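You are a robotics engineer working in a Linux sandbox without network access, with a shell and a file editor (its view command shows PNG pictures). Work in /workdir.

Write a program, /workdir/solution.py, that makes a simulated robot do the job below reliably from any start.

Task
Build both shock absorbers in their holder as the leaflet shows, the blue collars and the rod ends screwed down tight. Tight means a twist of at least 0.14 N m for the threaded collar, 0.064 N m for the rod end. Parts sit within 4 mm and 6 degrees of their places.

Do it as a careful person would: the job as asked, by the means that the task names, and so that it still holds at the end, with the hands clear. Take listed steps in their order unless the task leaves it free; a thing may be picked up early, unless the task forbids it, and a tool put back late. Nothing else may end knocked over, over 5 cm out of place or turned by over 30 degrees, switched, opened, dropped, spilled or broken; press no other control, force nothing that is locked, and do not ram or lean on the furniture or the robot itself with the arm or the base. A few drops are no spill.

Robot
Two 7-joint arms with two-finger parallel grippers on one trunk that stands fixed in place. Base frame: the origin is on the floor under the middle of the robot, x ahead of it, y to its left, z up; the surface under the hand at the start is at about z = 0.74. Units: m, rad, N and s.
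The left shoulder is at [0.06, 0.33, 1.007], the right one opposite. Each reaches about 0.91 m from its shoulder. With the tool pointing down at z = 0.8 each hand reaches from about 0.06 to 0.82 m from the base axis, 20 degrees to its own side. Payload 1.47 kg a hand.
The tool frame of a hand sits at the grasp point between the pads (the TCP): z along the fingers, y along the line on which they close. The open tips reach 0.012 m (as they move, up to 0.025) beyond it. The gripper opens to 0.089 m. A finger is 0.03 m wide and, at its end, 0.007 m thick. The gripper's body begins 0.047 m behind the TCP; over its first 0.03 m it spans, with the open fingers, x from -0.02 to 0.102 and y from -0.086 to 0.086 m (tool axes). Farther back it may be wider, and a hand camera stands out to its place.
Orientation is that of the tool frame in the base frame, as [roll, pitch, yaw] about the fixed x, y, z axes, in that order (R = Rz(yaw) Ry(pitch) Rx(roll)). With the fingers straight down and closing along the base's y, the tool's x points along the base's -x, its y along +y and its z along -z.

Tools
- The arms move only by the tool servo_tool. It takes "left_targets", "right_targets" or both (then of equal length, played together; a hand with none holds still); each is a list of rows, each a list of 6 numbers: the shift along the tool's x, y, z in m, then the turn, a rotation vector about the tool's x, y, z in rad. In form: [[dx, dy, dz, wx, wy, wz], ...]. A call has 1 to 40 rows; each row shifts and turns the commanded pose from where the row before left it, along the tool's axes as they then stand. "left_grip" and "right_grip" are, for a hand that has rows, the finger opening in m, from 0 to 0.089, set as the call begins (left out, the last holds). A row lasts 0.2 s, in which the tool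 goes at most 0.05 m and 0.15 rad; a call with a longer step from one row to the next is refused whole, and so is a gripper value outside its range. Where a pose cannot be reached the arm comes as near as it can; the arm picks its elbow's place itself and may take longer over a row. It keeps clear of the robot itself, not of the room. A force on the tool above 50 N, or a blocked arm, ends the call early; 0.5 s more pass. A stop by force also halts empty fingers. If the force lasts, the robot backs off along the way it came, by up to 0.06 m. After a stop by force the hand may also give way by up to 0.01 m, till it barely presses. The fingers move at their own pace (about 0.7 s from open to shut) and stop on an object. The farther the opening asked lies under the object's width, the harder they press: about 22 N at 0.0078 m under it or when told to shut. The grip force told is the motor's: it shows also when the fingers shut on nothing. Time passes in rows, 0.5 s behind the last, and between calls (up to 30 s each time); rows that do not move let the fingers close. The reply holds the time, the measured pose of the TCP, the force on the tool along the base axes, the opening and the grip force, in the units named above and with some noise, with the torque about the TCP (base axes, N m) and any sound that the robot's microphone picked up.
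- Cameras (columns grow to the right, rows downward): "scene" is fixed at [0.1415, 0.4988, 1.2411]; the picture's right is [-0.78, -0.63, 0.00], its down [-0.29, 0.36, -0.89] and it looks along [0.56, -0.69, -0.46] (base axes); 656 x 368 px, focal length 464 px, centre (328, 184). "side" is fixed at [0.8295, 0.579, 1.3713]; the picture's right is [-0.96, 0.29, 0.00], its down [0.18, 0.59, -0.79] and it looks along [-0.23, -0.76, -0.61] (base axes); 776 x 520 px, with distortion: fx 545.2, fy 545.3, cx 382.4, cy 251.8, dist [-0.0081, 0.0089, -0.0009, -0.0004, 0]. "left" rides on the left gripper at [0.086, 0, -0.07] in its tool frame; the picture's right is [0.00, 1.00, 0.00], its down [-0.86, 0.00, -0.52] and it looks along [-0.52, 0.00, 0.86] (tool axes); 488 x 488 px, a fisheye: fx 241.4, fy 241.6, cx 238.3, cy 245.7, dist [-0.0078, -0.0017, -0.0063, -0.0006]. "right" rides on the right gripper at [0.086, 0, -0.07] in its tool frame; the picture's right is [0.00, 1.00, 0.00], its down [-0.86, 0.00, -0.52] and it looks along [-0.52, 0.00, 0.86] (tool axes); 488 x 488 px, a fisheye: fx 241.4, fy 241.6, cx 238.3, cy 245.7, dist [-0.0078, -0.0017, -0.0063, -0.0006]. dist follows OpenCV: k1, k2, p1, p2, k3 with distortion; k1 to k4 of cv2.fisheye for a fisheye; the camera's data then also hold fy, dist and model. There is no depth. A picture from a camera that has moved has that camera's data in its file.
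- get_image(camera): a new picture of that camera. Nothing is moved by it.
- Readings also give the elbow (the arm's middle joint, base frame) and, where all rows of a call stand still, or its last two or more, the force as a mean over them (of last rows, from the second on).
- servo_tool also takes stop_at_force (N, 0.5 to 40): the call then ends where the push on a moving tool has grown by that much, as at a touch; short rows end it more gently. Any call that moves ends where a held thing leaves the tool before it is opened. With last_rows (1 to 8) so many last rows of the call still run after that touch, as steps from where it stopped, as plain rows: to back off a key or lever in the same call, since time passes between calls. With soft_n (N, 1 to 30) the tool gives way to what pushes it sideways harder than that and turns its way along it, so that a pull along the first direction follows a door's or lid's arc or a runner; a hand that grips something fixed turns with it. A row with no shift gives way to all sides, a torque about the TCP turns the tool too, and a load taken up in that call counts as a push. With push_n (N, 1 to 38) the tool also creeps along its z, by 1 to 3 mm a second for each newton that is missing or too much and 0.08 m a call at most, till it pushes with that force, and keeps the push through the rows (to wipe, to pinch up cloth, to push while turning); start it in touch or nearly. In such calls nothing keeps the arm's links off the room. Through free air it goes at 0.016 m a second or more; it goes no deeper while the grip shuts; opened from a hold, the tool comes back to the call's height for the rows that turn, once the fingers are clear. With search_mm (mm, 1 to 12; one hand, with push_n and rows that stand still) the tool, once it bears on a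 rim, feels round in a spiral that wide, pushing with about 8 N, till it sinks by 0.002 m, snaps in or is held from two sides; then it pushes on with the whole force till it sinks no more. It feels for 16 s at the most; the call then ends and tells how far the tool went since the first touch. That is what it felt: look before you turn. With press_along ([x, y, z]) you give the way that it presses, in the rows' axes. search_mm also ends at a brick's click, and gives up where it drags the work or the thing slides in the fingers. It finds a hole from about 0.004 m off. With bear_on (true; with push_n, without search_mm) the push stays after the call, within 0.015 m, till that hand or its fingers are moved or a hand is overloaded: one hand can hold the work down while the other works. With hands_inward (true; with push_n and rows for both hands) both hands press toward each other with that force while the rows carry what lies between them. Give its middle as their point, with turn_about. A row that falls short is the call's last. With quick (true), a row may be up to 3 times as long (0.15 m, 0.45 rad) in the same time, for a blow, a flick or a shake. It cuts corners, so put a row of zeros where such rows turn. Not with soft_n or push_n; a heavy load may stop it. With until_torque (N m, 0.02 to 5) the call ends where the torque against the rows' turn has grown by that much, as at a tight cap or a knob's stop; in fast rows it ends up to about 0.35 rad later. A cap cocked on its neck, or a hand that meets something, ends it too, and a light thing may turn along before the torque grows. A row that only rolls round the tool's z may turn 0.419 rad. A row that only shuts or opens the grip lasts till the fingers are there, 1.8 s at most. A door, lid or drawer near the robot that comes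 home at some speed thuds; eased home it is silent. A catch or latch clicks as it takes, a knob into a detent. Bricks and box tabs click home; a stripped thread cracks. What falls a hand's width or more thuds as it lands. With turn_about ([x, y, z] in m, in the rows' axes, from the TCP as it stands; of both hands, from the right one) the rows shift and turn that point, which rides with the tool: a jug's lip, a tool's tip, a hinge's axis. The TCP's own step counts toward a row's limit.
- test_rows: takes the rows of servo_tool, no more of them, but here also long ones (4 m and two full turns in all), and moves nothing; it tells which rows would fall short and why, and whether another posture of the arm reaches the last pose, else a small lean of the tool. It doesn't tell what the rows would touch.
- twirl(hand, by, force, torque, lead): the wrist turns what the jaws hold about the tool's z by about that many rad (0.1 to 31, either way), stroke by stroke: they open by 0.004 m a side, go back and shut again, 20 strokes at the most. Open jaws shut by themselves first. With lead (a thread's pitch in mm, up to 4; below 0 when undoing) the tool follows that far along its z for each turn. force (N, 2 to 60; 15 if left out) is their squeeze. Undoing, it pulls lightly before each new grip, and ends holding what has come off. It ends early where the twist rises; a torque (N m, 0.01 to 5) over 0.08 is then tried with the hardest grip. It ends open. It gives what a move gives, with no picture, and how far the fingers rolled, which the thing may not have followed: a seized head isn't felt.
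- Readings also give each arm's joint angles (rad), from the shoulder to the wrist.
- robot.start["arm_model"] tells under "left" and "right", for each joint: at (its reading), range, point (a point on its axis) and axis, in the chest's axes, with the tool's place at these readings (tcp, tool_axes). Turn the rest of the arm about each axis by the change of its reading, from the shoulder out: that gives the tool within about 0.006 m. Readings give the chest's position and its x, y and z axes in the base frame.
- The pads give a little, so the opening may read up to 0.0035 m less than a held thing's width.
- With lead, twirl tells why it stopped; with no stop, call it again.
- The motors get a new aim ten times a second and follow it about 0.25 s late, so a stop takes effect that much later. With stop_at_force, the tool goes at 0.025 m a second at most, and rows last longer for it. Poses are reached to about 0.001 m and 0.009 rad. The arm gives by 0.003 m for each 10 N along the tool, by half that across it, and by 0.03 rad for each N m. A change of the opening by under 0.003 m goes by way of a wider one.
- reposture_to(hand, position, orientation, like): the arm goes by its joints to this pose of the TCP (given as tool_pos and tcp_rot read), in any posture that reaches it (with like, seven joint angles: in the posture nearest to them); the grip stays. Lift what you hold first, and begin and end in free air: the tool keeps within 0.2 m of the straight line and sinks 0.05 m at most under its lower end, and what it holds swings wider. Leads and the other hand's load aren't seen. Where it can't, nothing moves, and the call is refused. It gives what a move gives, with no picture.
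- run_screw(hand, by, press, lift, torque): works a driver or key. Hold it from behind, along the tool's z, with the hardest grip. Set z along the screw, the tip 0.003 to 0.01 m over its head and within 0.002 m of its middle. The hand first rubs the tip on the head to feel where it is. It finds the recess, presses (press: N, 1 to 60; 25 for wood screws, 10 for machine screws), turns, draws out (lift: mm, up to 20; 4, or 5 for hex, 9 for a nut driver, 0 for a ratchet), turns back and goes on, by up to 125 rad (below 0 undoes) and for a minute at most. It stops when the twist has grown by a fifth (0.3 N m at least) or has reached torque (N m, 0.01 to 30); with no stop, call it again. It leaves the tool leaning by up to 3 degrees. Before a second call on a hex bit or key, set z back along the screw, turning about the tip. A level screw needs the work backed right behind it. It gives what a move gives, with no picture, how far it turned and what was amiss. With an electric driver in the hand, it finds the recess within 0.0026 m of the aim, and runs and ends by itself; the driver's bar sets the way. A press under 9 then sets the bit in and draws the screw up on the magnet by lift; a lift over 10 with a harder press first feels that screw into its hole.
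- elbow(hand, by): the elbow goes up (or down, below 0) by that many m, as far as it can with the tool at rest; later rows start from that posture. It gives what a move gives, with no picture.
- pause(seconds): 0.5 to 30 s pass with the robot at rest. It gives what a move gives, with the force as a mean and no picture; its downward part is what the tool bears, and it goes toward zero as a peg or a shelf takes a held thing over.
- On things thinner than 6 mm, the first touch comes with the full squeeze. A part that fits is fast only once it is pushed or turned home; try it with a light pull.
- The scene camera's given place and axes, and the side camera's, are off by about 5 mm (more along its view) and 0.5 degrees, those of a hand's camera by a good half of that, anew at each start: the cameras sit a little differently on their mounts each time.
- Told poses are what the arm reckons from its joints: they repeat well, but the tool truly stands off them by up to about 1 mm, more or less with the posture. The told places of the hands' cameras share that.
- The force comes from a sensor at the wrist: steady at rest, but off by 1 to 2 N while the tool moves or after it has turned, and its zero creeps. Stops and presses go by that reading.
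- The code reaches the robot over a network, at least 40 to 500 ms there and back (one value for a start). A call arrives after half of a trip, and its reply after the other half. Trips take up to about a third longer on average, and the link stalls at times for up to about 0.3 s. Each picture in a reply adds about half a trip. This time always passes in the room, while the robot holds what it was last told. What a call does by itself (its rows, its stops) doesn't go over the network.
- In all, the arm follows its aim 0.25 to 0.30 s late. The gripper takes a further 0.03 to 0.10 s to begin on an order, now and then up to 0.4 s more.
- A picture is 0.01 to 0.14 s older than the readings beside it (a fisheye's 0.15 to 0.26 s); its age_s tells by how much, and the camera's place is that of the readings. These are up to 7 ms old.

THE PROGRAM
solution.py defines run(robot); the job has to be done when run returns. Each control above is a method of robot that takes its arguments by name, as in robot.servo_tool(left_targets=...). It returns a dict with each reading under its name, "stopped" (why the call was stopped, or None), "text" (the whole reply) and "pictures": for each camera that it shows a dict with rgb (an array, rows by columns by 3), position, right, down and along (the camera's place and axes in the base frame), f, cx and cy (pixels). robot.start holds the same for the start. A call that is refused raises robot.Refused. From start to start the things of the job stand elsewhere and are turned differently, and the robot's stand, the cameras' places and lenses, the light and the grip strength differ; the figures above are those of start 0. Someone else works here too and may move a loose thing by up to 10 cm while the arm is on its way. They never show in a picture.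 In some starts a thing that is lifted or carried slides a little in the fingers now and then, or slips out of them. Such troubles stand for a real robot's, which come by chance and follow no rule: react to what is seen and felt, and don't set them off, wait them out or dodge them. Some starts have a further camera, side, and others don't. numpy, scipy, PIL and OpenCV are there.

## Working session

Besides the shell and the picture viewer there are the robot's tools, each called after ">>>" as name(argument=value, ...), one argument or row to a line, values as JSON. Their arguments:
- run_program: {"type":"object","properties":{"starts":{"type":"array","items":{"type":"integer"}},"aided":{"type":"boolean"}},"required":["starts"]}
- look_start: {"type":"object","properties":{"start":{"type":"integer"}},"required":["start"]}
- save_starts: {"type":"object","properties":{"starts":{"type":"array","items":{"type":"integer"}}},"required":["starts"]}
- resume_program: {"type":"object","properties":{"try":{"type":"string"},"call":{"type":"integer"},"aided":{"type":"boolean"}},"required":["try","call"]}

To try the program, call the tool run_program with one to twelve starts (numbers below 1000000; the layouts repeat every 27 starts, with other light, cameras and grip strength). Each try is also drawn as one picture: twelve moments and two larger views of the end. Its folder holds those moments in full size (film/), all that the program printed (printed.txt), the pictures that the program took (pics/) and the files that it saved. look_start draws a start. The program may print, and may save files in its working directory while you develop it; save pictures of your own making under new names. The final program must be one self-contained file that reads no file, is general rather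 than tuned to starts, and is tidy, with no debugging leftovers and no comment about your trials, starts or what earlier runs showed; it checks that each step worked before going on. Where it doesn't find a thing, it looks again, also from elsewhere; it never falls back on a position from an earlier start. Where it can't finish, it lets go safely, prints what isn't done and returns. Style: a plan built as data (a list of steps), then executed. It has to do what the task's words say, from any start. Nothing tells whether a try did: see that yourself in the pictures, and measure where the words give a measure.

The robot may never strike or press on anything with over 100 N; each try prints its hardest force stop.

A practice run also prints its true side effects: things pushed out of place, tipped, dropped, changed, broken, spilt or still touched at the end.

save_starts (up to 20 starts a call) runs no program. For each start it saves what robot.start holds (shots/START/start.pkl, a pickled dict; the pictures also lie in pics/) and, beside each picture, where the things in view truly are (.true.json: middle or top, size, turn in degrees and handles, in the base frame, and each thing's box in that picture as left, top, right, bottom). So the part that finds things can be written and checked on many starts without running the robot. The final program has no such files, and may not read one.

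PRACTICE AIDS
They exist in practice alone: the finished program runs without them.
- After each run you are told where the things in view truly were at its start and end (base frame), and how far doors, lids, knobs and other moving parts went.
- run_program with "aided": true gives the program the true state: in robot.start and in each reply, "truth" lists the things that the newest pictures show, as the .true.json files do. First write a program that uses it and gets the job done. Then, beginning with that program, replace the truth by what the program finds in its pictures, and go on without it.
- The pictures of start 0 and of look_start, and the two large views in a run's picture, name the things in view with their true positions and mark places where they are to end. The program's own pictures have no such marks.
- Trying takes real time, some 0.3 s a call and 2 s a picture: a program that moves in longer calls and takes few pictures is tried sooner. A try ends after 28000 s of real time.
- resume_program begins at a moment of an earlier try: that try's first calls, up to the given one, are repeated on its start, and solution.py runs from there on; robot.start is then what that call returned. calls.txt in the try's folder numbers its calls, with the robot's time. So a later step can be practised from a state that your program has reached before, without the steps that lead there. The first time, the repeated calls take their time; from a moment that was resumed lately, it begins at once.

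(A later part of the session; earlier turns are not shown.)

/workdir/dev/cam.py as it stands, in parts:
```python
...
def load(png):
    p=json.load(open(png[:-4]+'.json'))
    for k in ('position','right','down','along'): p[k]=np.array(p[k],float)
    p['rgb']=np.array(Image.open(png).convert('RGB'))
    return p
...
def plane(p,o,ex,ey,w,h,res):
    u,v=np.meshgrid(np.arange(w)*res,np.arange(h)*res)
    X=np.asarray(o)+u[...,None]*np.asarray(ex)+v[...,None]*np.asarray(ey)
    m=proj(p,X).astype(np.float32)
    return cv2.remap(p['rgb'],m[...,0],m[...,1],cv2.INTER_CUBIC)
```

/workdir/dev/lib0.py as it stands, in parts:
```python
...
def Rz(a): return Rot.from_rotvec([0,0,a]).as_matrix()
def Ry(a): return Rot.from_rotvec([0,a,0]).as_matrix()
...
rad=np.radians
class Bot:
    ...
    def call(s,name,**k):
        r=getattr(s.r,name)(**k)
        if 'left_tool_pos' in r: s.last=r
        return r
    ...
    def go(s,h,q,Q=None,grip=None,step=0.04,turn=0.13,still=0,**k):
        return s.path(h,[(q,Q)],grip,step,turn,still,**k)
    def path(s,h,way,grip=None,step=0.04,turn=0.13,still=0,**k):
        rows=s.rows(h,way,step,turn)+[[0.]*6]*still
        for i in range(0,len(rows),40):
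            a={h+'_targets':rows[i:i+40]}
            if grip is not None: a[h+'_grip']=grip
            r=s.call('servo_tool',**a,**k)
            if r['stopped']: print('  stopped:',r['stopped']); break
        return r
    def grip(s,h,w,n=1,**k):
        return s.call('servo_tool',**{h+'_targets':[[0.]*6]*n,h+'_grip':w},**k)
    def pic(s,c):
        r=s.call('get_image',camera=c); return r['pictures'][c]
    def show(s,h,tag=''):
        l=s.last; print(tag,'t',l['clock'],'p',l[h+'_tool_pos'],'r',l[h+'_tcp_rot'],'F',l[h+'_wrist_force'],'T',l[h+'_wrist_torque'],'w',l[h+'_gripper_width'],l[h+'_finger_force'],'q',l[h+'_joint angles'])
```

>>> run_program(
  starts=[0],
  aided=true,
)

```text
start 0: the program ran to its end; ended at 41 s after 35 calls; force stops 0; side effects: none; picture: runs/004_start0/film.png
truly, at the start (base frame, m): shock body middle [0.711, 0.054, 0.762], turned -110.0 degrees; preload spacer middle [0.613, 0.204, 0.744], turned 114.0 degrees; bump stop middle [0.754, -0.077, 0.746], turned -107.0 degrees; coil spring middle [0.776, -0.194, 0.777], turned 152.0 degrees; spring cup middle [0.768, -0.136, 0.746], turned -163.0 degrees; shock body middle [0.683, -0.274, 0.762], turned -94.0 degrees; preload spacer middle [0.712, -0.393, 0.744], turned 88.0 degrees; bump stop middle [0.636, -0.356, 0.746], turned 178.0 degrees; coil spring middle [0.507, -0.209, 0.777], turned 133.0 degrees; spring cup middle [0.708, -0.482, 0.746], turned 76.0 degrees; threaded collar middle [0.552, -0.054, 0.744], turned -106.0 degrees; rod end middle [0.717, 0.226, 0.756], turned -29.0 degrees; threaded collar middle [0.622, -0.147, 0.744], turned 53.0 degrees; rod end middle [0.532, -0.267, 0.756], turned 53.0 degrees; shock rest middle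 [0.669, -0.273, 0.752], turned -94.0 degrees; shock rest middle [0.698, 0.059, 0.752], turned -110.0 degrees
truly, at the end (base frame, m): shock body middle [0.711, 0.054, 0.762], turned -110.0 degrees; preload spacer middle [0.613, 0.204, 0.744], turned 114.0 degrees; bump stop middle [0.754, -0.077, 0.746], turned -107.0 degrees; coil spring middle [0.776, -0.194, 0.777], turned 152.0 degrees; spring cup middle [0.768, -0.136, 0.746], turned -163.0 degrees; shock body middle [0.683, -0.274, 0.762], turned -94.0 degrees; preload spacer middle [0.712, -0.393, 0.744], turned 88.0 degrees; bump stop middle [0.636, -0.356, 0.746], turned 178.0 degrees; coil spring middle [0.507, -0.209, 0.777], turned 133.0 degrees; spring cup middle [0.708, -0.482, 0.746], turned 76.0 degrees; threaded collar middle [0.552, -0.054, 0.744], turned -106.0 degrees; rod end middle [0.717, 0.226, 0.756], turned -29.0 degrees; threaded collar middle [0.622, -0.147, 0.744], turned 53.0 degrees; rod end middle [0.532, -0.267, 0.756], turned 53.0 degrees; shock rest middle [0.698, 0.059, 0.752], turned -110.0 degrees; shock rest middle [0.669, -0.273, 0.752], turned -94.0 degrees
{'name': 'rod end', 'centre': [0.532, -0.267, 0.756], 'size': [0.018, 0.013, 0.033], 'yaw': 53.0, 'tilt': 0, 'foot_top_z': [0.74, 0.773]}, {'name': 'post collar', 'centre': [0.575, 0.355, 0.744], 'size': [0.014, 0.014, 0.009], 'yaw': -90.0, 'tilt': 0, 'foot_top_z': [0.74, 0.749]}, {'name': 'shock rest', 'centre': [0.669, -0.273, 0.752], 'size': [0.038, 0.064, 0.024], 'yaw': -94.0, 'tilt': 0, 'foot_top_z': [0.74, 0.764]}]
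 t 8.3 p [0.9431, -0.2712, 1.0076] r [-3.134, 0.963, -3.134] F [-0.4, -0.2, 0.1] T [0.03, -0.02, 0.04] w 0.0889 0.0 q [-2.84, -1.251, 2.365, 0.567, 0.874, 0.513, 2.965]
 t 10.7 p [0.9388, -0.2171, 1.0071] r [-3.136, 0.963, -3.14] F [-0.2, -0.5, 0.1] T [0.04, 0.0, 0.07] w 0.0889 0.1 q [-2.761, -1.398, 1.815, 0.44, 1.332, 0.661, 3.072]
 t 12.4 p [0.9365, -0.2061, 1.0073] r [-3.14, 0.964, -3.141] F [-0.1, -0.7, 0.4] T [0.04, 0.03, 0.09] w 0.0889 0.1 q [-2.738, -1.396, 1.81, 0.456, 1.33, 0.661, 3.081]
 t 14.0 p [0.9338, -0.1949, 1.0075] r [-3.14, 0.964, -3.141] F [0.0, -0.2, -0.3] T [0.04, -0.04, 0.04] w 0.0889 0.2 q [-2.693, -1.445, 1.571, 0.49, 1.566, 0.719, 3.074]
 t 16.0 p [0.91, -0.127, 0.9725] r [3.142, 0.967, -3.137] F [-0.3, -0.1, 0.0] T [0.02, -0.03, 0.02] w 0.0889 0.1 q [-2.454, -1.494, 1.585, 0.73, 1.573, 0.654, 3.063]
 t 18.1 p [0.8783, -0.078, 0.9175] r [3.14, 0.967, -3.137] F [-0.2, -0.3, -0.1] T [0.03, -0.01, 0.05] w 0.0889 0.0 q [-2.262, -1.566, 1.621, 0.92, 1.604, 0.569, 3.06]
 t 20.3 p [0.8722, -0.1398, 0.8972] r [3.14, 0.954, 3.136] F [-0.3, -0.3, -0.1] T [0.03, -0.03, 0.06] w 0.0889 0.0 q [-2.227, -1.527, 1.719, 1.1, 1.747, 0.529, 2.796]
 t 22.7 p [0.8771, -0.2205, 0.8978] r [3.133, 0.962, 3.138] F [-0.3, -0.2, -0.1] T [0.02, -0.03, 0.04] w 0.0889 0.2 q [-2.293, -1.463, 1.782, 1.187, 1.911, 0.541, 2.503]
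 t 24.9 p [0.8802, -0.2802, 0.8972] r [-3.136, 0.955, -3.136] F [-0.1, -0.5, -0.1] T [0.03, -0.02, 0.07] w 0.0889 0.0 q [-2.368, -1.435, 1.799, 1.21, 1.979, 0.585, 2.36]
taken
dict_keys(['stopped', 'text', 'taken', 'truth', 'pictures'])
 t 30.6 p [0.7002, -0.1055, 0.8798] r [-3.138, 0.0, 3.138] F [0.2, -0.2, 0.2] T [0.02, 0.02, 0.0] w 0.0889 0.1 q [-2.255, -1.269, 1.724, 0.983, 1.234, 1.614, 3.065]
 t 32.4 p [0.7065, -0.1015, 0.8706] r [-3.142, 0.0, -3.14] F [0.0, 0.2, 0.0] T [-0.03, 0.01, 0.0] w 0.0889 0.0 q [-2.288, -1.449, 1.417, 0.925, 1.566, 1.766, 3.06]
 t 34.1 p [0.7046, -0.0954, 0.8582] r [3.14, 0.0, -3.142] F [-0.1, 0.1, -0.2] T [-0.02, -0.02, 0.0] w 0.0889 0.0 q [-2.269, -1.466, 1.428, 0.942, 1.571, 1.747, 3.063]
```

```bash
cd /workdir/runs/004_start0; ls . pics film; cut -c1-400 printed.txt | head -60; cut -c1-200 calls.txt | head -20
```

```text
.:
calls.txt
film
film.png
pics
printed.txt
solution.py

film:
00_0s.png
01_8s.png
02_8s.png
03_14s.png
04_20s.png
05_25s.png
06_25s.png
07_31s.png
08_36s.png
09_40s.png
10_40s.png
11_41s.png

pics:
000_left.json
000_left.png
000_right.json
000_right.png
000_scene.json
000_scene.png
000_side.json
000_side.png
005_right.json
005_right.png
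007_right.json
007_right.png
009_right.json
009_right.png
012_right.json
012_right.png
014_right.json
014_right.png
016_right.json
016_right.png
019_right.json
019_right.png
021_right.json
021_right.png
023_right.json
023_right.png
028_right.json
028_right.png
030_right.json
030_right.png
032_right.json
032_right.png
037_right.json
037_right.png
039_right.json
039_right.png
040_scene.json
040_scene.png
041_side.json
041_side.png
/workdir/runs/004_start0 ['Refused', 'start']
clock: 2.2
left_tool_pos: [0.3996, 0.2503, 1.0499]
left_tcp_rot: [-3.14, 0.0, 3.141]
left_wrist_force: [0.0, 0.4, -0.3]
left_wrist_torque: [-0.04, 0.0, -0.01]
left_gripper_width: 0.0889
left_finger_force: 0.1
left_joint angles: [0.25, -0.443, -0.017, 2.231, -0.005, 1.354, -2.906]
left_elbow: [-0.0162, 0.35, 1.294]
right_tool_pos: [0.4735, -0.3516, 1.0512]
right_tcp_rot: [3.141, 0.0, 3.141]
right_wrist_force: [0.1, 0.0, 0.0]
right_wrist_torque: [0.0, 0.01, 0.0]
right_gripper_width: 0.0889
right_finger_force: 0.1
right_joint angles: [-1.054, -0.361, 0.852, 2.025, 0.276, 1.368, 2.848]
right_elbow: [0.0589, -0.2481, 1.293]
left joints allow a turn about the tool's z of: [0.175, -6.283]
chest position: [0.0001, 0.0001, 1.007]
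chest axes: [[1.0, 0.0001, 0.0], [-0.0001, 1.0, 0.0], [0.0, 0.0, 1.0]]
dict_keys(['stopped', 'text', 'clock', 'left_tool_pos', 'left_tcp_rot', 'left_wrist_force', 'left_wrist_torque', 'left_gripper_width', 'left_finger_force', 'left_joint angles', 'left_elbow', 'right_tool_pos', 'right_tcp_rot', 'right_wrist_force', 'right_wrist_torque', 'right_gripper_width', 'right_finger_force', 'right_joint angles', 'right_elbow', "left joints allow a turn about the tool's z of",
[{'name': 'shock body', 'centre': [0.711, 0.054, 0.762], 'size': [0.028, 0.028, 0.134], 'yaw': -110.0, 'tilt': 90, 'foot_top_z': [0.748, 0.776]}, {'name': 'preload spacer', 'centre': [0.613, 0.204, 0.744], 'size': [0.033, 0.033, 0.008], 'yaw': 114.0, 'tilt': 0, 'foot_top_z': [0.74, 0.748]}, {'name': 'bump stop', 'centre': [0.754, -0.077, 0.746], 'size': [0.015, 0.015, 0.012], 'yaw': -107.0, 'tilt'
 t 8.3 p [0.9431, -0.2712, 1.0076] r [-3.134, 0.963, -3.134] F [-0.4, -0.2, 0.1] T [0.03, -0.02, 0.04] w 0.0889 0.0 q [-2.84, -1.251, 2.365, 0.567, 0.874, 0.513, 2.965]
 t 10.7 p [0.9388, -0.2171, 1.0071] r [-3.136, 0.963, -3.14] F [-0.2, -0.5, 0.1] T [0.04, 0.0, 0.07] w 0.0889 0.1 q [-2.761, -1.398, 1.815, 0.44, 1.332, 0.661, 3.072]
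 t 12.4 p [0.9365, -0.2061, 1.0073] r [-3.14, 0.964, -3.141] F [-0.1, -0.7, 0.4] T [0.04, 0.03, 0.09] w 0.0889 0.1 q [-2.738, -1.396, 1.81, 0.456, 1.33, 0.661, 3.081]
 t 14.0 p [0.9338, -0.1949, 1.0075] r [-3.14, 0.964, -3.141] F [0.0, -0.2, -0.3] T [0.04, -0.04, 0.04] w 0.0889 0.2 q [-2.693, -1.445, 1.571, 0.49, 1.566, 0.719, 3.074]
 t 16.0 p [0.91, -0.127, 0.9725] r [3.142, 0.967, -3.137] F [-0.3, -0.1, 0.0] T [0.02, -0.03, 0.02] w 0.0889 0.1 q [-2.454, -1.494, 1.585, 0.73, 1.573, 0.654, 3.063]
 t 18.1 p [0.8783, -0.078, 0.9175] r [3.14, 0.967, -3.137] F [-0.2, -0.3, -0.1] T [0.03, -0.01, 0.05] w 0.0889 0.0 q [-2.262, -1.566, 1.621, 0.92, 1.604, 0.569, 3.06]
 t 20.3 p [0.8722, -0.1398, 0.8972] r [3.14, 0.954, 3.136] F [-0.3, -0.3, -0.1] T [0.03, -0.03, 0.06] w 0.0889 0.0 q [-2.227, -1.527, 1.719, 1.1, 1.747, 0.529, 2.796]
 t 22.7 p [0.8771, -0.2205, 0.8978] r [3.133, 0.962, 3.138] F [-0.3, -0.2, -0.1] T [0.02, -0.03, 0.04] w 0.0889 0.2 q [-2.293, -1.463, 1.782, 1.187, 1.911, 0.541, 2.503]
 t 24.9 p [0.8802, -0.2802, 0.8972] r [-3.136, 0.955, -3.136] F [-0.1, -0.5, -0.1] T [0.03, -0.02, 0.07] w 0.0889 0.0 q [-2.368, -1.435, 1.799, 1.21, 1.979, 0.585, 2.36]
taken
dict_keys(['stopped', 'text', 'taken', 'truth', 'pictures'])
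 t 30.6 p [0.7002, -0.1055, 0.8798] r [-3.138, 0.0, 3.138] F [0.2, -0.2, 0.2] T [0.02, 0.02, 0.0] w 0.0889 0.1 q [-2.255, -1.269, 1.724, 0.983, 1.234, 1.614, 3.065]
 t 32.4 p [0.7065, -0.1015, 0.8706] r [-3.142, 0.0, -3.14] F [0.0, 0.2, 0.0] T [-0.03, 0.01, 0.0] w 0.0889 0.0 q [-2.288, -1.449, 1.417, 0.925, 1.566, 1.766, 3.06]
 t 34.1 p [0.7046, -0.0954, 0.8582] r [3.14, 0.0, -3.142] F [-0.1, 0.1, -0.2] T [-0.02, -0.02, 0.0] w 0.0889 0.0 q [-2.269, -1.466, 1.428, 0.942, 1.571, 1.747, 3.063]
1 2.2 s servo_tool
2 4.8 s servo_tool
3 8.3 s servo_tool
4 8.6 s get_image
5 10.7 s servo_tool
6 11.1 s get_image
7 12.4 s servo_tool
8 12.7 s get_image
9 14.0 s servo_tool
10 14.4 s get_image
11 16.0 s servo_tool
12 16.4 s get_image
13 18.1 s servo_tool
14 18.4 s get_image
15 20.3 s servo_tool
16 20.6 s get_image
17 22.7 s servo_tool
18 23.1 s get_image
19 24.9 s servo_tool
20 25.3 s get_image
```

View /workdir/runs/004_start0/film.png

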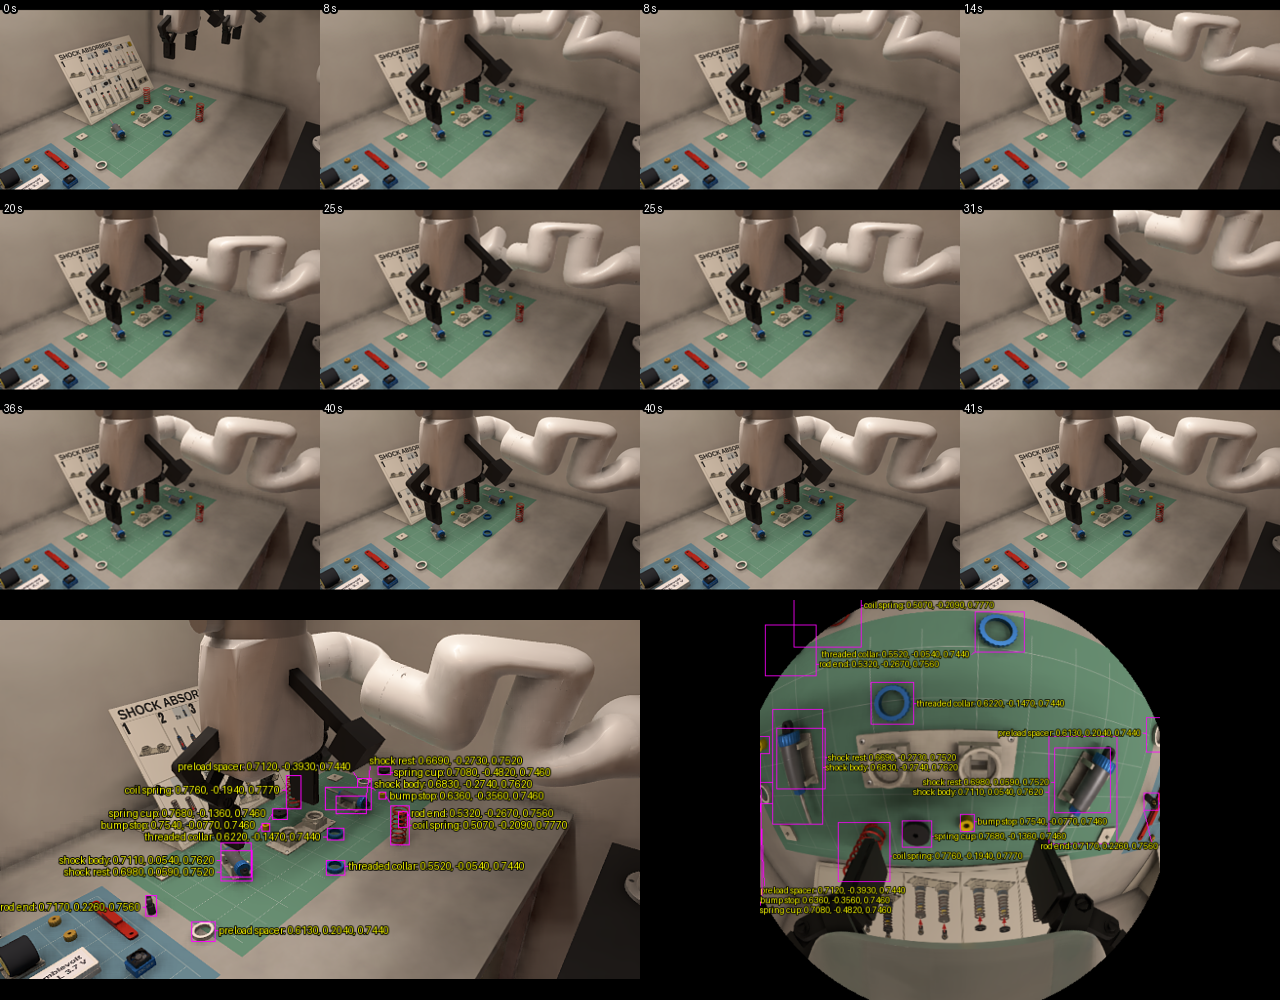

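```bash
cd /workdir; python3 -c "
import sys; sys.path.insert(0,'dev')
from cam import *
o=np.array([0.968,0.097,1.003]); ex=np.array([0.03,-0.42,0]); ex/=np.linalg.norm(ex); ey=np.array([0.82,0.085,0.74])-o; ey/=np.linalg.norm(ey)
ims=[]
for n,(u,v) in (('012',(0.2,0.02)),('016',(0.02,0.02)),('016',(0.02,0.15)),('021',(0.2,0.15))):
    p=load(f'runs/004_start0/pics/{n}_right.png')
    ims.append(plane(p,o+ex*u+ey*v,ex,ey,920,620,0.00025))
Image.fromarray(np.vstack([np.hstack([ims[1],ims[0]]),np.hstack(ims[2:])])).save('tmp/a.png')
Image.open('runs/004_start0/pics/032_right.png').crop((44,40,444,340)).resize((1600,1200),Image.LANCZOS).save('tmp/b.png')
"
```

```text
(no output)
```

View /workdir/tmp/a.png

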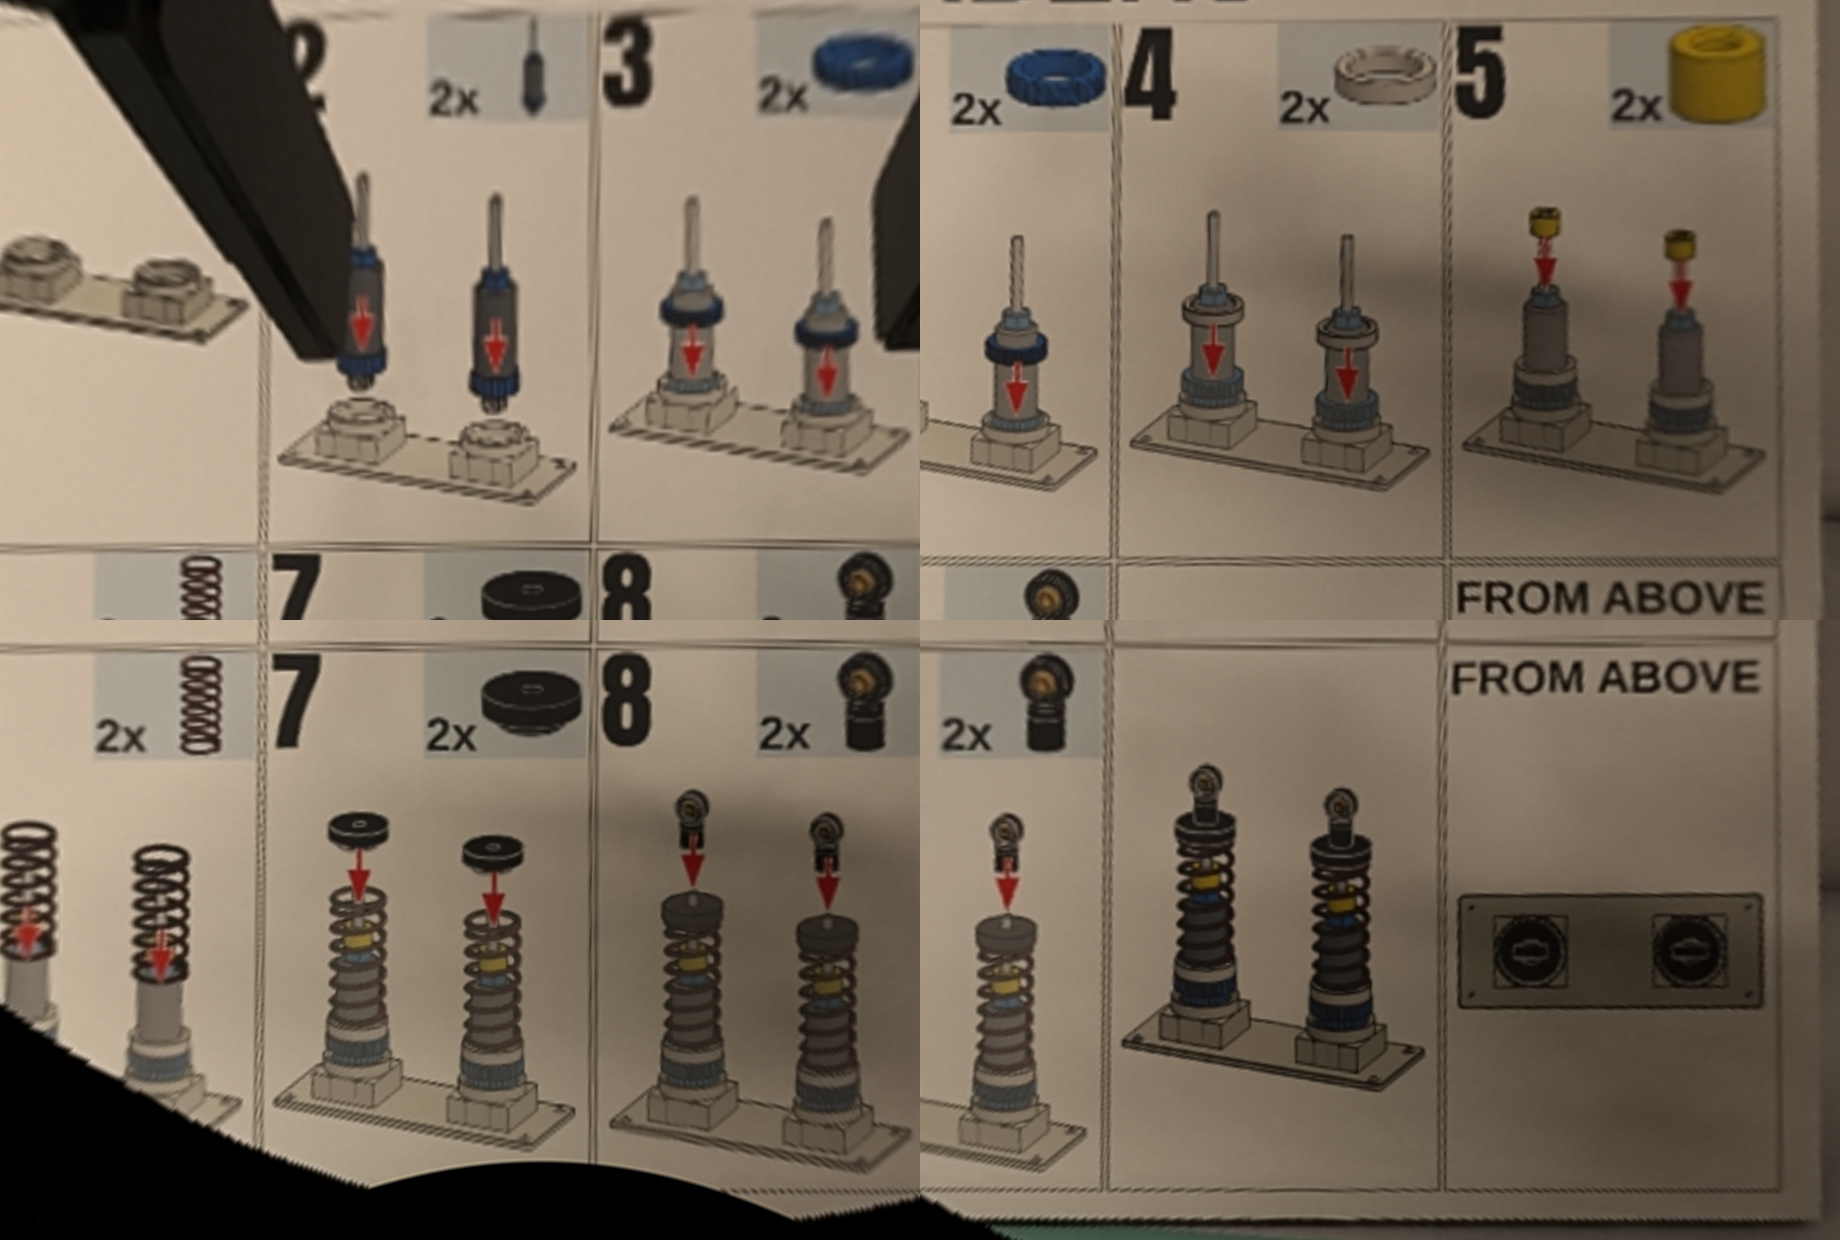

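View /workdir/tmp/b.png

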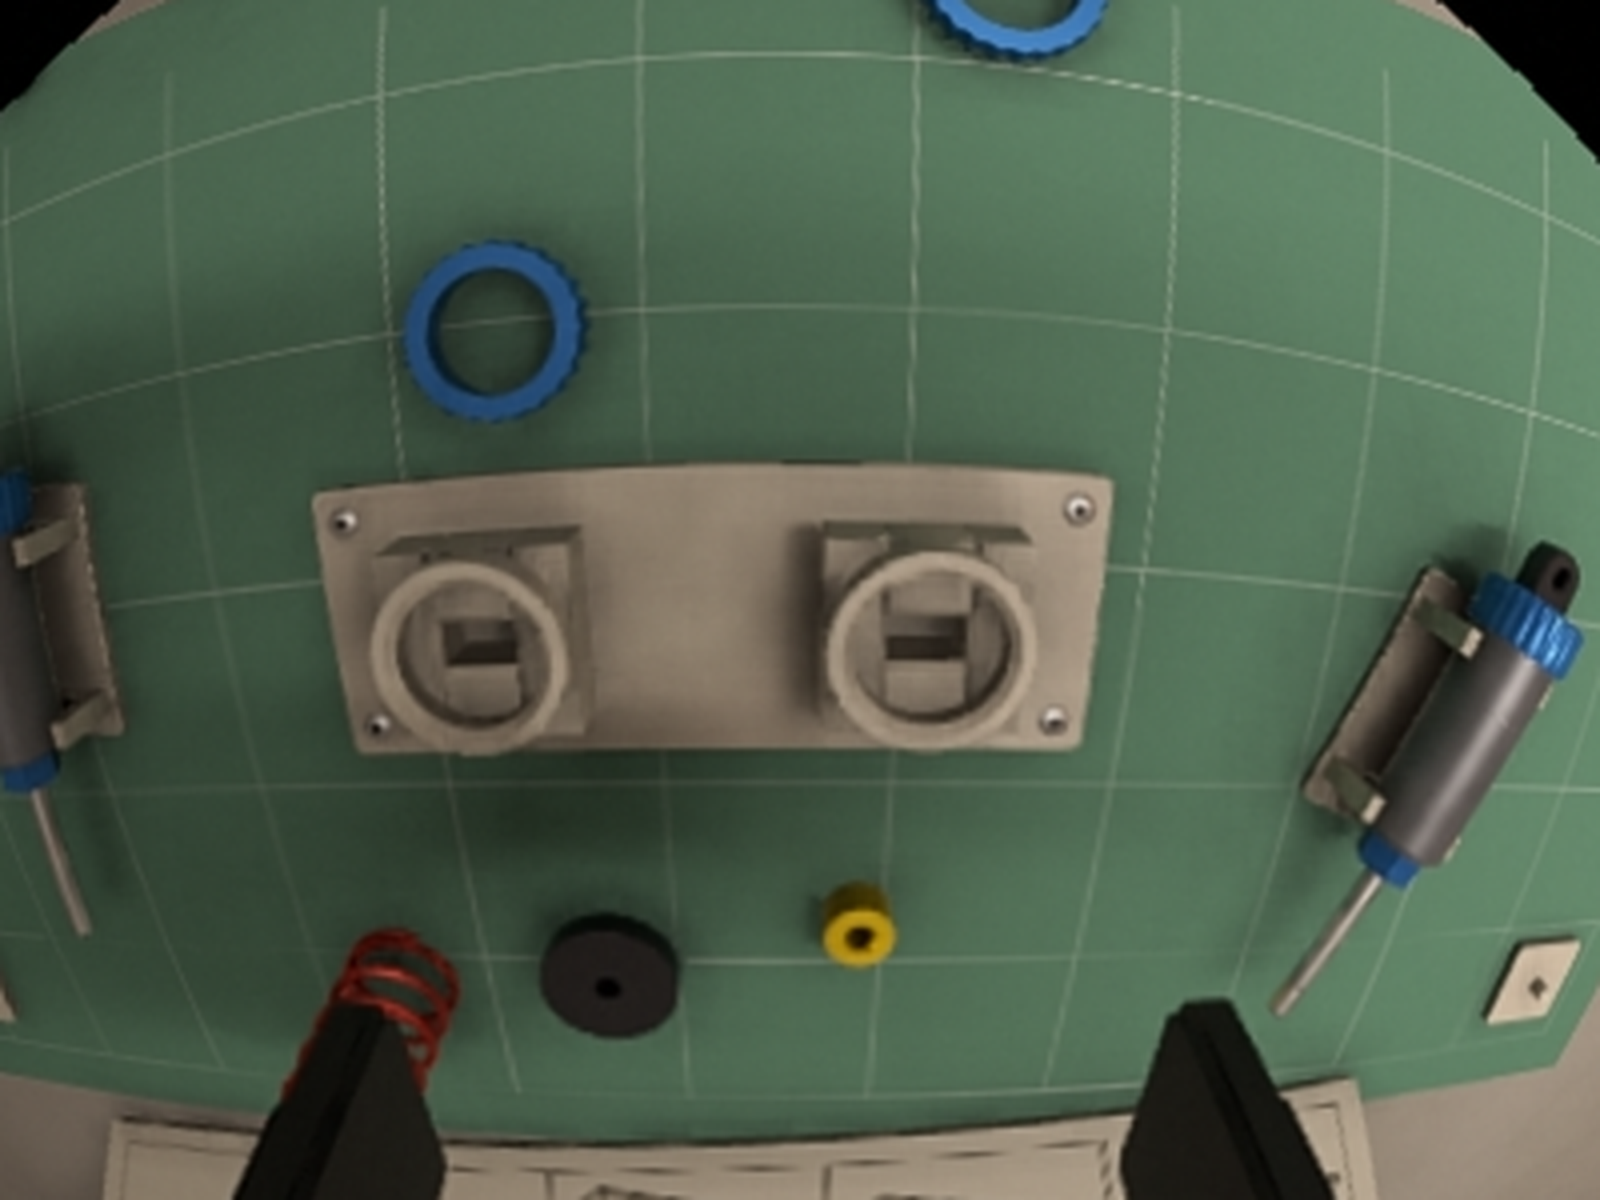

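```bash
cd /workdir; grep -ho '"name": "[^"]*"' shots/*/pics/*.true.json | sort | uniq -c; cat > dev/kin0.py <<'E'
def skew(a): return np.array([[0,-a[2],a[1]],[a[2],0,-a[0]],[-a[1],a[0],0]])
class Chain:
    def __init__(s,start,h):
        m=start['arm_model'][h]; c=np.array(start['chest position'])
        s.at=np.array(m['at']); s.lo,s.hi=np.array(m['range']).T
        s.P=np.array(m['point'])+c; s.A=np.array(m['axis']); s.A/=np.linalg.norm(s.A,axis=1,keepdims=True)
        s.tcp=np.array(m['tcp'])+c; s.R0=Rot.from_matrix(np.array(m['tool_axes']).T).as_matrix()
        s.K=np.array([skew(a) for a in s.A]); s.K2=s.K@s.K
        s.sign=np.sign(s.A[0,2])
    def fk(s,q):
        d=q-s.at; E=np.eye(3)+np.sin(d)[:,None,None]*s.K+(1-np.cos(d))[:,None,None]*s.K2
        R=np.eye(3); t=np.zeros(3); P=np.empty((7,3)); A=np.empty((7,3))
        for i in range(7):
            P[i]=R@s.P[i]+t; A[i]=R@s.A[i]; R=R@E[i]; t=P[i]-R@s.P[i]
        return R@s.tcp+t,R@s.R0,P,A
    def ik(s,p,R,q=None,n=60):
        p=np.array(p,float)
        if q is None:
            w=p-0.247*R[:,2]-s.P[0]; az=np.arctan2(w[1],w[0])
            q=np.array([s.sign*az,0.2,0,1.6,0,1.2,0.])
            _,R1,_,A=s.fk(q)
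            y=R[:,1]; q[6]=np.clip(np.arctan2(np.cross(R1[:,1],y)@A[6],R1[:,1]@y),-2.9,2.9)
        for i in range(n):
            t,Q,P,A=s.fk(q)
            e=np.r_[p-t,0.3*Rot.from_matrix(R@Q.T).as_rotvec()]
            J=np.r_[np.cross(A,t-P).T,0.3*A.T]
            Ji=J.T@np.linalg.inv(J@J.T+1e-4*np.eye(6))
            g=np.zeros(7); g[2]=-0.5*q[2]
            d=Ji@e+(g-Ji@(J@g))*(i<n-15)
            if np.linalg.norm(e)<2e-4 and np.abs(d).max()<0.01: return q
            q=np.clip(q+d/max(1,np.abs(d).max()/0.4),s.lo+0.05,s.hi-0.05)
        return None
def att(az,tilt):
    "tool attitude: camera side toward azimuth az, fingers leaning that way by tilt"
    return Rz(rad(az))@Ry(-rad(tilt))@np.diag([1.,-1.,-1.])
def rpy(R): return [float(v) for v in Rot.from_matrix(R).as_euler('xyz')]
def repost(b,h,p,R):
    q=Chain(b.r.start if 'arm_model' in b.r.start else pickle.load(open('/workdir/shots/0/start.pkl','rb')),h).ik(p,R)
    return b.call('reposture_to',hand=h,position=[float(v) for v in p],orientation=rpy(R),like=[float(v) for v in q])
E
cat dev/lib0.py dev/kin0.py > tmp/k.py; cat >> tmp/k.py <<'E'
if __name__=='__main__':
  import time
  st=pickle.load(open('shots/0/start.pkl','rb'))
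  for h,sg in (('left',1),('right',-1)):
    c=Chain(st,h)
    print(c.fk(np.array([0.25, -0.443, -0.017, 2.231, -0.005, 1.354, -2.906] if h=='left' else [-2.368, -1.435, 1.799, 1.21, 1.979, 0.585, 2.36]))[0])
    t=time.time()
    for p,a,tl in (([.5,sg*.2,1.0],0,0),([.68,-.1,.78],0,40),([.68,-.1,.78],-sg*40,40),([.68,-.1,.78],-sg*90,40),([.68,-.1,.78],sg*40,40),([.4,sg*.2,.76],0,40),([.87,sg*.33,.76],0,30),([.68,-.066,.93],0,0)):
        q=c.ik(p,att(a,tl)); print(h,p,a,tl,None if q is None else q.round(2))
    print(time.time()-t)
E
python3 tmp/k.py
```

```text
    320 "name": "bump stop"
    320 "name": "coil spring"
      4 "name": "narrow foam wheel"
      8 "name": "peg block"
      4 "name": "post collar"
    320 "name": "preload spacer"
      4 "name": "racing car chassis"
    320 "name": "rod end"
    320 "name": "shock body"
    256 "name": "shock rest"
     44 "name": "speed controller"
    320 "name": "spring cup"
    320 "name": "threaded collar"
[0.39978334 0.25037836 1.0492303 ]
left [0.5, 0.2, 1.0] 0 0 [ 0.29 -0.06 -0.    2.01 -0.    1.19  0.29]
left [0.68, -0.1, 0.78] 0 40 [ 0.69  0.96 -0.05  1.34 -0.97  0.46  1.48]
left [0.68, -0.1, 0.78] -40 40 [ 0.52  0.93  0.12  1.55  0.11 -0.02 -0.25]
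left [0.68, -0.1, 0.78] -90 40 [ 0.45  1.08  0.04  1.09  0.84  0.82 -1.65]
left [0.68, -0.1, 0.78] 40 40 None
left [0.4, 0.2, 0.76] 0 40 [ 0.39  0.08  0.03  2.74 -2.44  0.42  2.81]
left [0.87, 0.33, 0.76] 0 30 [ 0.    1.21 -0.    0.95 -0.    0.46  0.  ]
left [0.68, -0.066, 0.93] 0 0 None
0.02768421173095703
[ 0.88019752 -0.27998828  0.89671929]
right [0.5, -0.2, 1.0] 0 0 [ 0.29 -0.06 -0.    2.01 -0.    1.19  0.29]
right [0.68, -0.1, 0.78] 0 40 [ 0.88  0.78 -0.59  1.95 -0.37 -0.14  0.95]
right [0.68, -0.1, 0.78] 40 40 [-0.17  0.78  0.54  1.97  0.06 -0.15 -0.64]
right [0.68, -0.1, 0.78] 90 40 [ 0.14  0.84  0.05  1.47  0.87  0.91 -1.99]
right [0.68, -0.1, 0.78] -40 40 [ 0.54  0.78 -0.04  1.59 -0.98  0.77  1.95]
right [0.4, -0.2, 0.76] 0 40 [ 0.39  0.08  0.03  2.74 -2.44  0.42  2.81]
right [0.87, -0.33, 0.76] 0 30 [-0.    1.21  0.    0.95  0.    0.46 -0.  ]
right [0.68, -0.066, 0.93] 0 0 [ 0.4   0.8  -0.    0.98  0.    1.36  0.4 ]
0.02141880989074707
```

```bash
cd /workdir; cat > dev/e2.py <<'E'
def run(robot):
    b=Bot(robot); log=[]
    def shot(h,tag):
        p=b.pic(h); log.append(dict(tag=tag,h=h,pic=p,rd={k:v for k,v in b.last.items() if k not in('pictures','text','truth')})); b.show(h if h in('left','right') else 'left',tag)
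    repost(b,'left',[0.42,0.22,1.0],att(0,0)); b.show('left')
    repost(b,'right',[0.48,-0.25,0.98],att(0,0)); b.show('right')
    b.grip('right',0.089,2); shot('right','sv')
    for az in (0,80,160,-80):
        b.go('right',[0.62,-0.12,0.88],att(az-1e-3 if az!=-80 else 40,0))
        b.go('right',[0.62,-0.12,0.88],att(az,0),still=2); shot('right','rot')
    b.go('right',[0.62,-0.12,0.88],att(0,0))
    for p,az,t in (([0.64,-0.10,0.83],0,0),([0.68,-0.066,0.83],0,40),([0.68,-0.066,0.83],60,40),([0.68,-0.146,0.84],-25,40),([0.68,-0.106,0.90],20,40),([0.68,-0.275,0.86],0,30),([0.68,-0.275,0.81],0,30),([0.68,-0.275,0.81],-90,-10),([0.68,-0.275,0.86],-90,-10),([0.68,-0.40,0.86],0,0),([0.68,-0.40,0.80],-90,-15),([0.68,-0.40,0.86],-90,0),([0.5,-0.42,0.88],0,10)):
        b.go('right',p,att(az,t),still=2); shot('right','v')
    for w in (0.089,0.06,0.045,0.033,0.024,0.013,0.0):
        b.grip('right',w,5); shot('right','w')
    b.go('right',[0.5,-0.3,1.0],att(0,0),grip=0.089)
    b.go('right',[0.5,-0.05,1.0],att(90,90))
    b.go('left',[0.5,0.12,1.0],att(0,0),still=2); shot('right','g')
    b.grip('left',0.034,5); shot('right','g')
    b.go('left',[0.5,0.12,1.0],att(90,0),still=2); shot('right','g')
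    b.grip('left',0.089,5); shot('right','g')
    b.go('left',[0.5,0.12,0.93],att(0,0),still=2); shot('right','g')
    shot('scene','g'); shot('side','g')
    pickle.dump(log,open('log.pkl','wb'))
E
cat dev/lib0.py dev/kin0.py dev/e2.py > solution.py
```

```text
(no output)
```

>>> run_program(
  starts=[0],
)

```text
start 0: the program ran to its end; ended at 125 s after 71 calls; force stops 0; side effects: none; picture: runs/005_start0/film.png
truly, at the start (base frame, m): shock body middle [0.711, 0.054, 0.762], turned -110.0 degrees; preload spacer middle [0.613, 0.204, 0.744], turned 114.0 degrees; bump stop middle [0.754, -0.077, 0.746], turned -107.0 degrees; coil spring middle [0.776, -0.194, 0.777], turned 152.0 degrees; spring cup middle [0.768, -0.136, 0.746], turned -163.0 degrees; shock body middle [0.683, -0.274, 0.762], turned -94.0 degrees; preload spacer middle [0.712, -0.393, 0.744], turned 88.0 degrees; bump stop middle [0.636, -0.356, 0.746], turned 178.0 degrees; coil spring middle [0.507, -0.209, 0.777], turned 133.0 degrees; spring cup middle [0.708, -0.482, 0.746], turned 76.0 degrees; threaded collar middle [0.552, -0.054, 0.744], turned -106.0 degrees; rod end middle [0.717, 0.226, 0.756], turned -29.0 degrees; threaded collar middle [0.622, -0.147, 0.744], turned 53.0 degrees; rod end middle [0.532, -0.267, 0.756], turned 53.0 degrees; shock rest middle [0.669, -0.273, 0.752], turned -94.0 degrees; shock rest middle [0.698, 0.059, 0.752], turned -110.0 degrees
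truly, at the end (base frame, m): shock body middle [0.711, 0.054, 0.762], turned -110.0 degrees; preload spacer middle [0.613, 0.204, 0.744], turned 114.0 degrees; bump stop middle [0.754, -0.077, 0.746], turned -107.0 degrees; coil spring middle [0.776, -0.194, 0.777], turned 152.0 degrees; spring cup middle [0.768, -0.136, 0.746], turned -163.0 degrees; shock body middle [0.683, -0.274, 0.762], turned -94.0 degrees; preload spacer middle [0.712, -0.393, 0.744], turned 88.0 degrees; bump stop middle [0.636, -0.356, 0.746], turned 178.0 degrees; coil spring middle [0.507, -0.209, 0.777], turned 133.0 degrees; spring cup middle [0.708, -0.482, 0.746], turned 76.0 degrees; threaded collar middle [0.552, -0.054, 0.744], turned -106.0 degrees; rod end middle [0.717, 0.226, 0.756], turned -29.0 degrees; threaded collar middle [0.622, -0.147, 0.744], turned 53.0 degrees; rod end middle [0.532, -0.267, 0.756], turned 53.0 degrees; shock rest middle [0.698, 0.059, 0.752], turned -110.0 degrees; speed controller middle [0.63, 0.3, 0.75], turned -90.0 degrees
 0.002] F [0.7, -2.3, -3.0] T [0.33, 0.01, 0.04] w 0.0889 0.1 q [-0.14, -0.051, -0.072, 2.421, 0.044, 0.597, -0.246]
w t 84.3 p [0.5001, -0.4203, 0.8806] r [3.133, -0.174, 0.002] F [0.7, -2.3, -3.0] T [0.35, 0.0, 0.03] w 0.0889 0.1 q [-0.14, -0.051, -0.072, 2.421, 0.044, 0.599, -0.246]
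w t 86.9 p [0.5001, -0.4203, 0.8806] r [3.133, -0.174, 0.002] F [0.7, -2.2, -3.2] T [0.32, 0.0, 0.03] w 0.0601 0.0 q [-0.14, -0.051, -0.072, 2.421, 0.044, 0.599, -0.246]
w t 89.5 p [0.5001, -0.4203, 0.8806] r [3.133, -0.174, 0.002] F [0.8, -2.2, -3.1] T [0.32, 0.01, 0.03] w 0.0446 0.0 q [-0.14, -0.051, -0.072, 2.421, 0.044, 0.599, -0.246]
w t 92.2 p [0.5001, -0.4203, 0.8806] r [3.133, -0.174, 0.002] F [0.8, -2.2, -3.0] T [0.32, 0.02, 0.02] w 0.0328 0.0 q [-0.14, -0.051, -0.072, 2.421, 0.044, 0.599, -0.246]
w t 94.8 p [0.5001, -0.4203, 0.8806] r [3.133, -0.174, 0.002] F [0.8, -2.3, -3.0] T [0.34, 0.03, 0.03] w 0.0241 0.1 q [-0.14, -0.051, -0.072, 2.421, 0.044, 0.599, -0.246]
w t 97.5 p [0.5001, -0.4203, 0.8806] r [3.133, -0.174, 0.002] F [0.6, -2.1, -3.1] T [0.3, 0.0, 0.02] w 0.013 0.1 q [-0.14, -0.051, -0.072, 2.421, 0.044, 0.599, -0.246]
w t 100.1 p [0.5001, -0.4203, 0.8806] r [3.133, -0.174, 0.002] F [0.6, -2.2, -2.9] T [0.33, 0.0, 0.02] w 0.0 17.5 q [-0.14, -0.051, -0.072, 2.421, 0.044, 0.599, -0.246]
g t 108.9 p [0.4996, -0.0514, 1.0002] r [1.25, -1.571, -2.822] F [0.2, -1.2, -2.0] T [0.29, 0.01, 0.02] w 0.0889 0.0 q [0.314, 0.243, -0.248, 2.234, 1.665, 1.569, -2.466]
g t 111.7 p [0.4995, -0.0511, 1.0002] r [1.251, -1.571, -2.822] F [0.2, -1.0, -1.9] T [0.28, -0.01, 0.01] w 0.0889 0.0 q [0.314, 0.243, -0.248, 2.234, 1.667, 1.569, -2.466]
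g t 116.2 p [0.4995, -0.0511, 1.0002] r [1.241, -1.571, -2.812] F [0.1, -1.0, -1.8] T [0.26, 0.0, -0.01] w 0.0889 0.1 q [0.314, 0.243, -0.248, 2.234, 1.667, 1.569, -2.466]
g t 119.0 p [0.4995, -0.0511, 1.0002] r [-1.898, -1.571, 0.326] F [0.0, -1.1, -1.7] T [0.25, -0.01, -0.02] w 0.0889 0.1 q [0.314, 0.243, -0.248, 2.234, 1.667, 1.569, -2.466]
g t 123.4 p [0.4995, -0.0511, 1.0002] r [-1.895, -1.571, 0.324] F [-0.1, -1.1, -1.8] T [0.27, 0.0, -0.02] w 0.0889 0.0 q [0.314, 0.243, -0.248, 2.234, 1.667, 1.569, -2.466]
g t 123.4 p [0.4995, 0.1197, 0.9294] r [3.14, 0.0, 0.006] F [-1.4, -1.3, 3.3] T [0.22, -0.18, 0.0] w 0.0889 0.1 q [0.297, 0.096, 0.154, 2.039, -0.016, 1.007, 0.461]
g t 123.4 p [0.4995, 0.1197, 0.9294] r [3.14, 0.0, 0.006] F [-1.4, -1.3, 3.3] T [0.22, -0.18, 0.0] w 0.0889 0.1 q [0.297, 0.096, 0.154, 2.039, -0.016, 1.007, 0.461]
```

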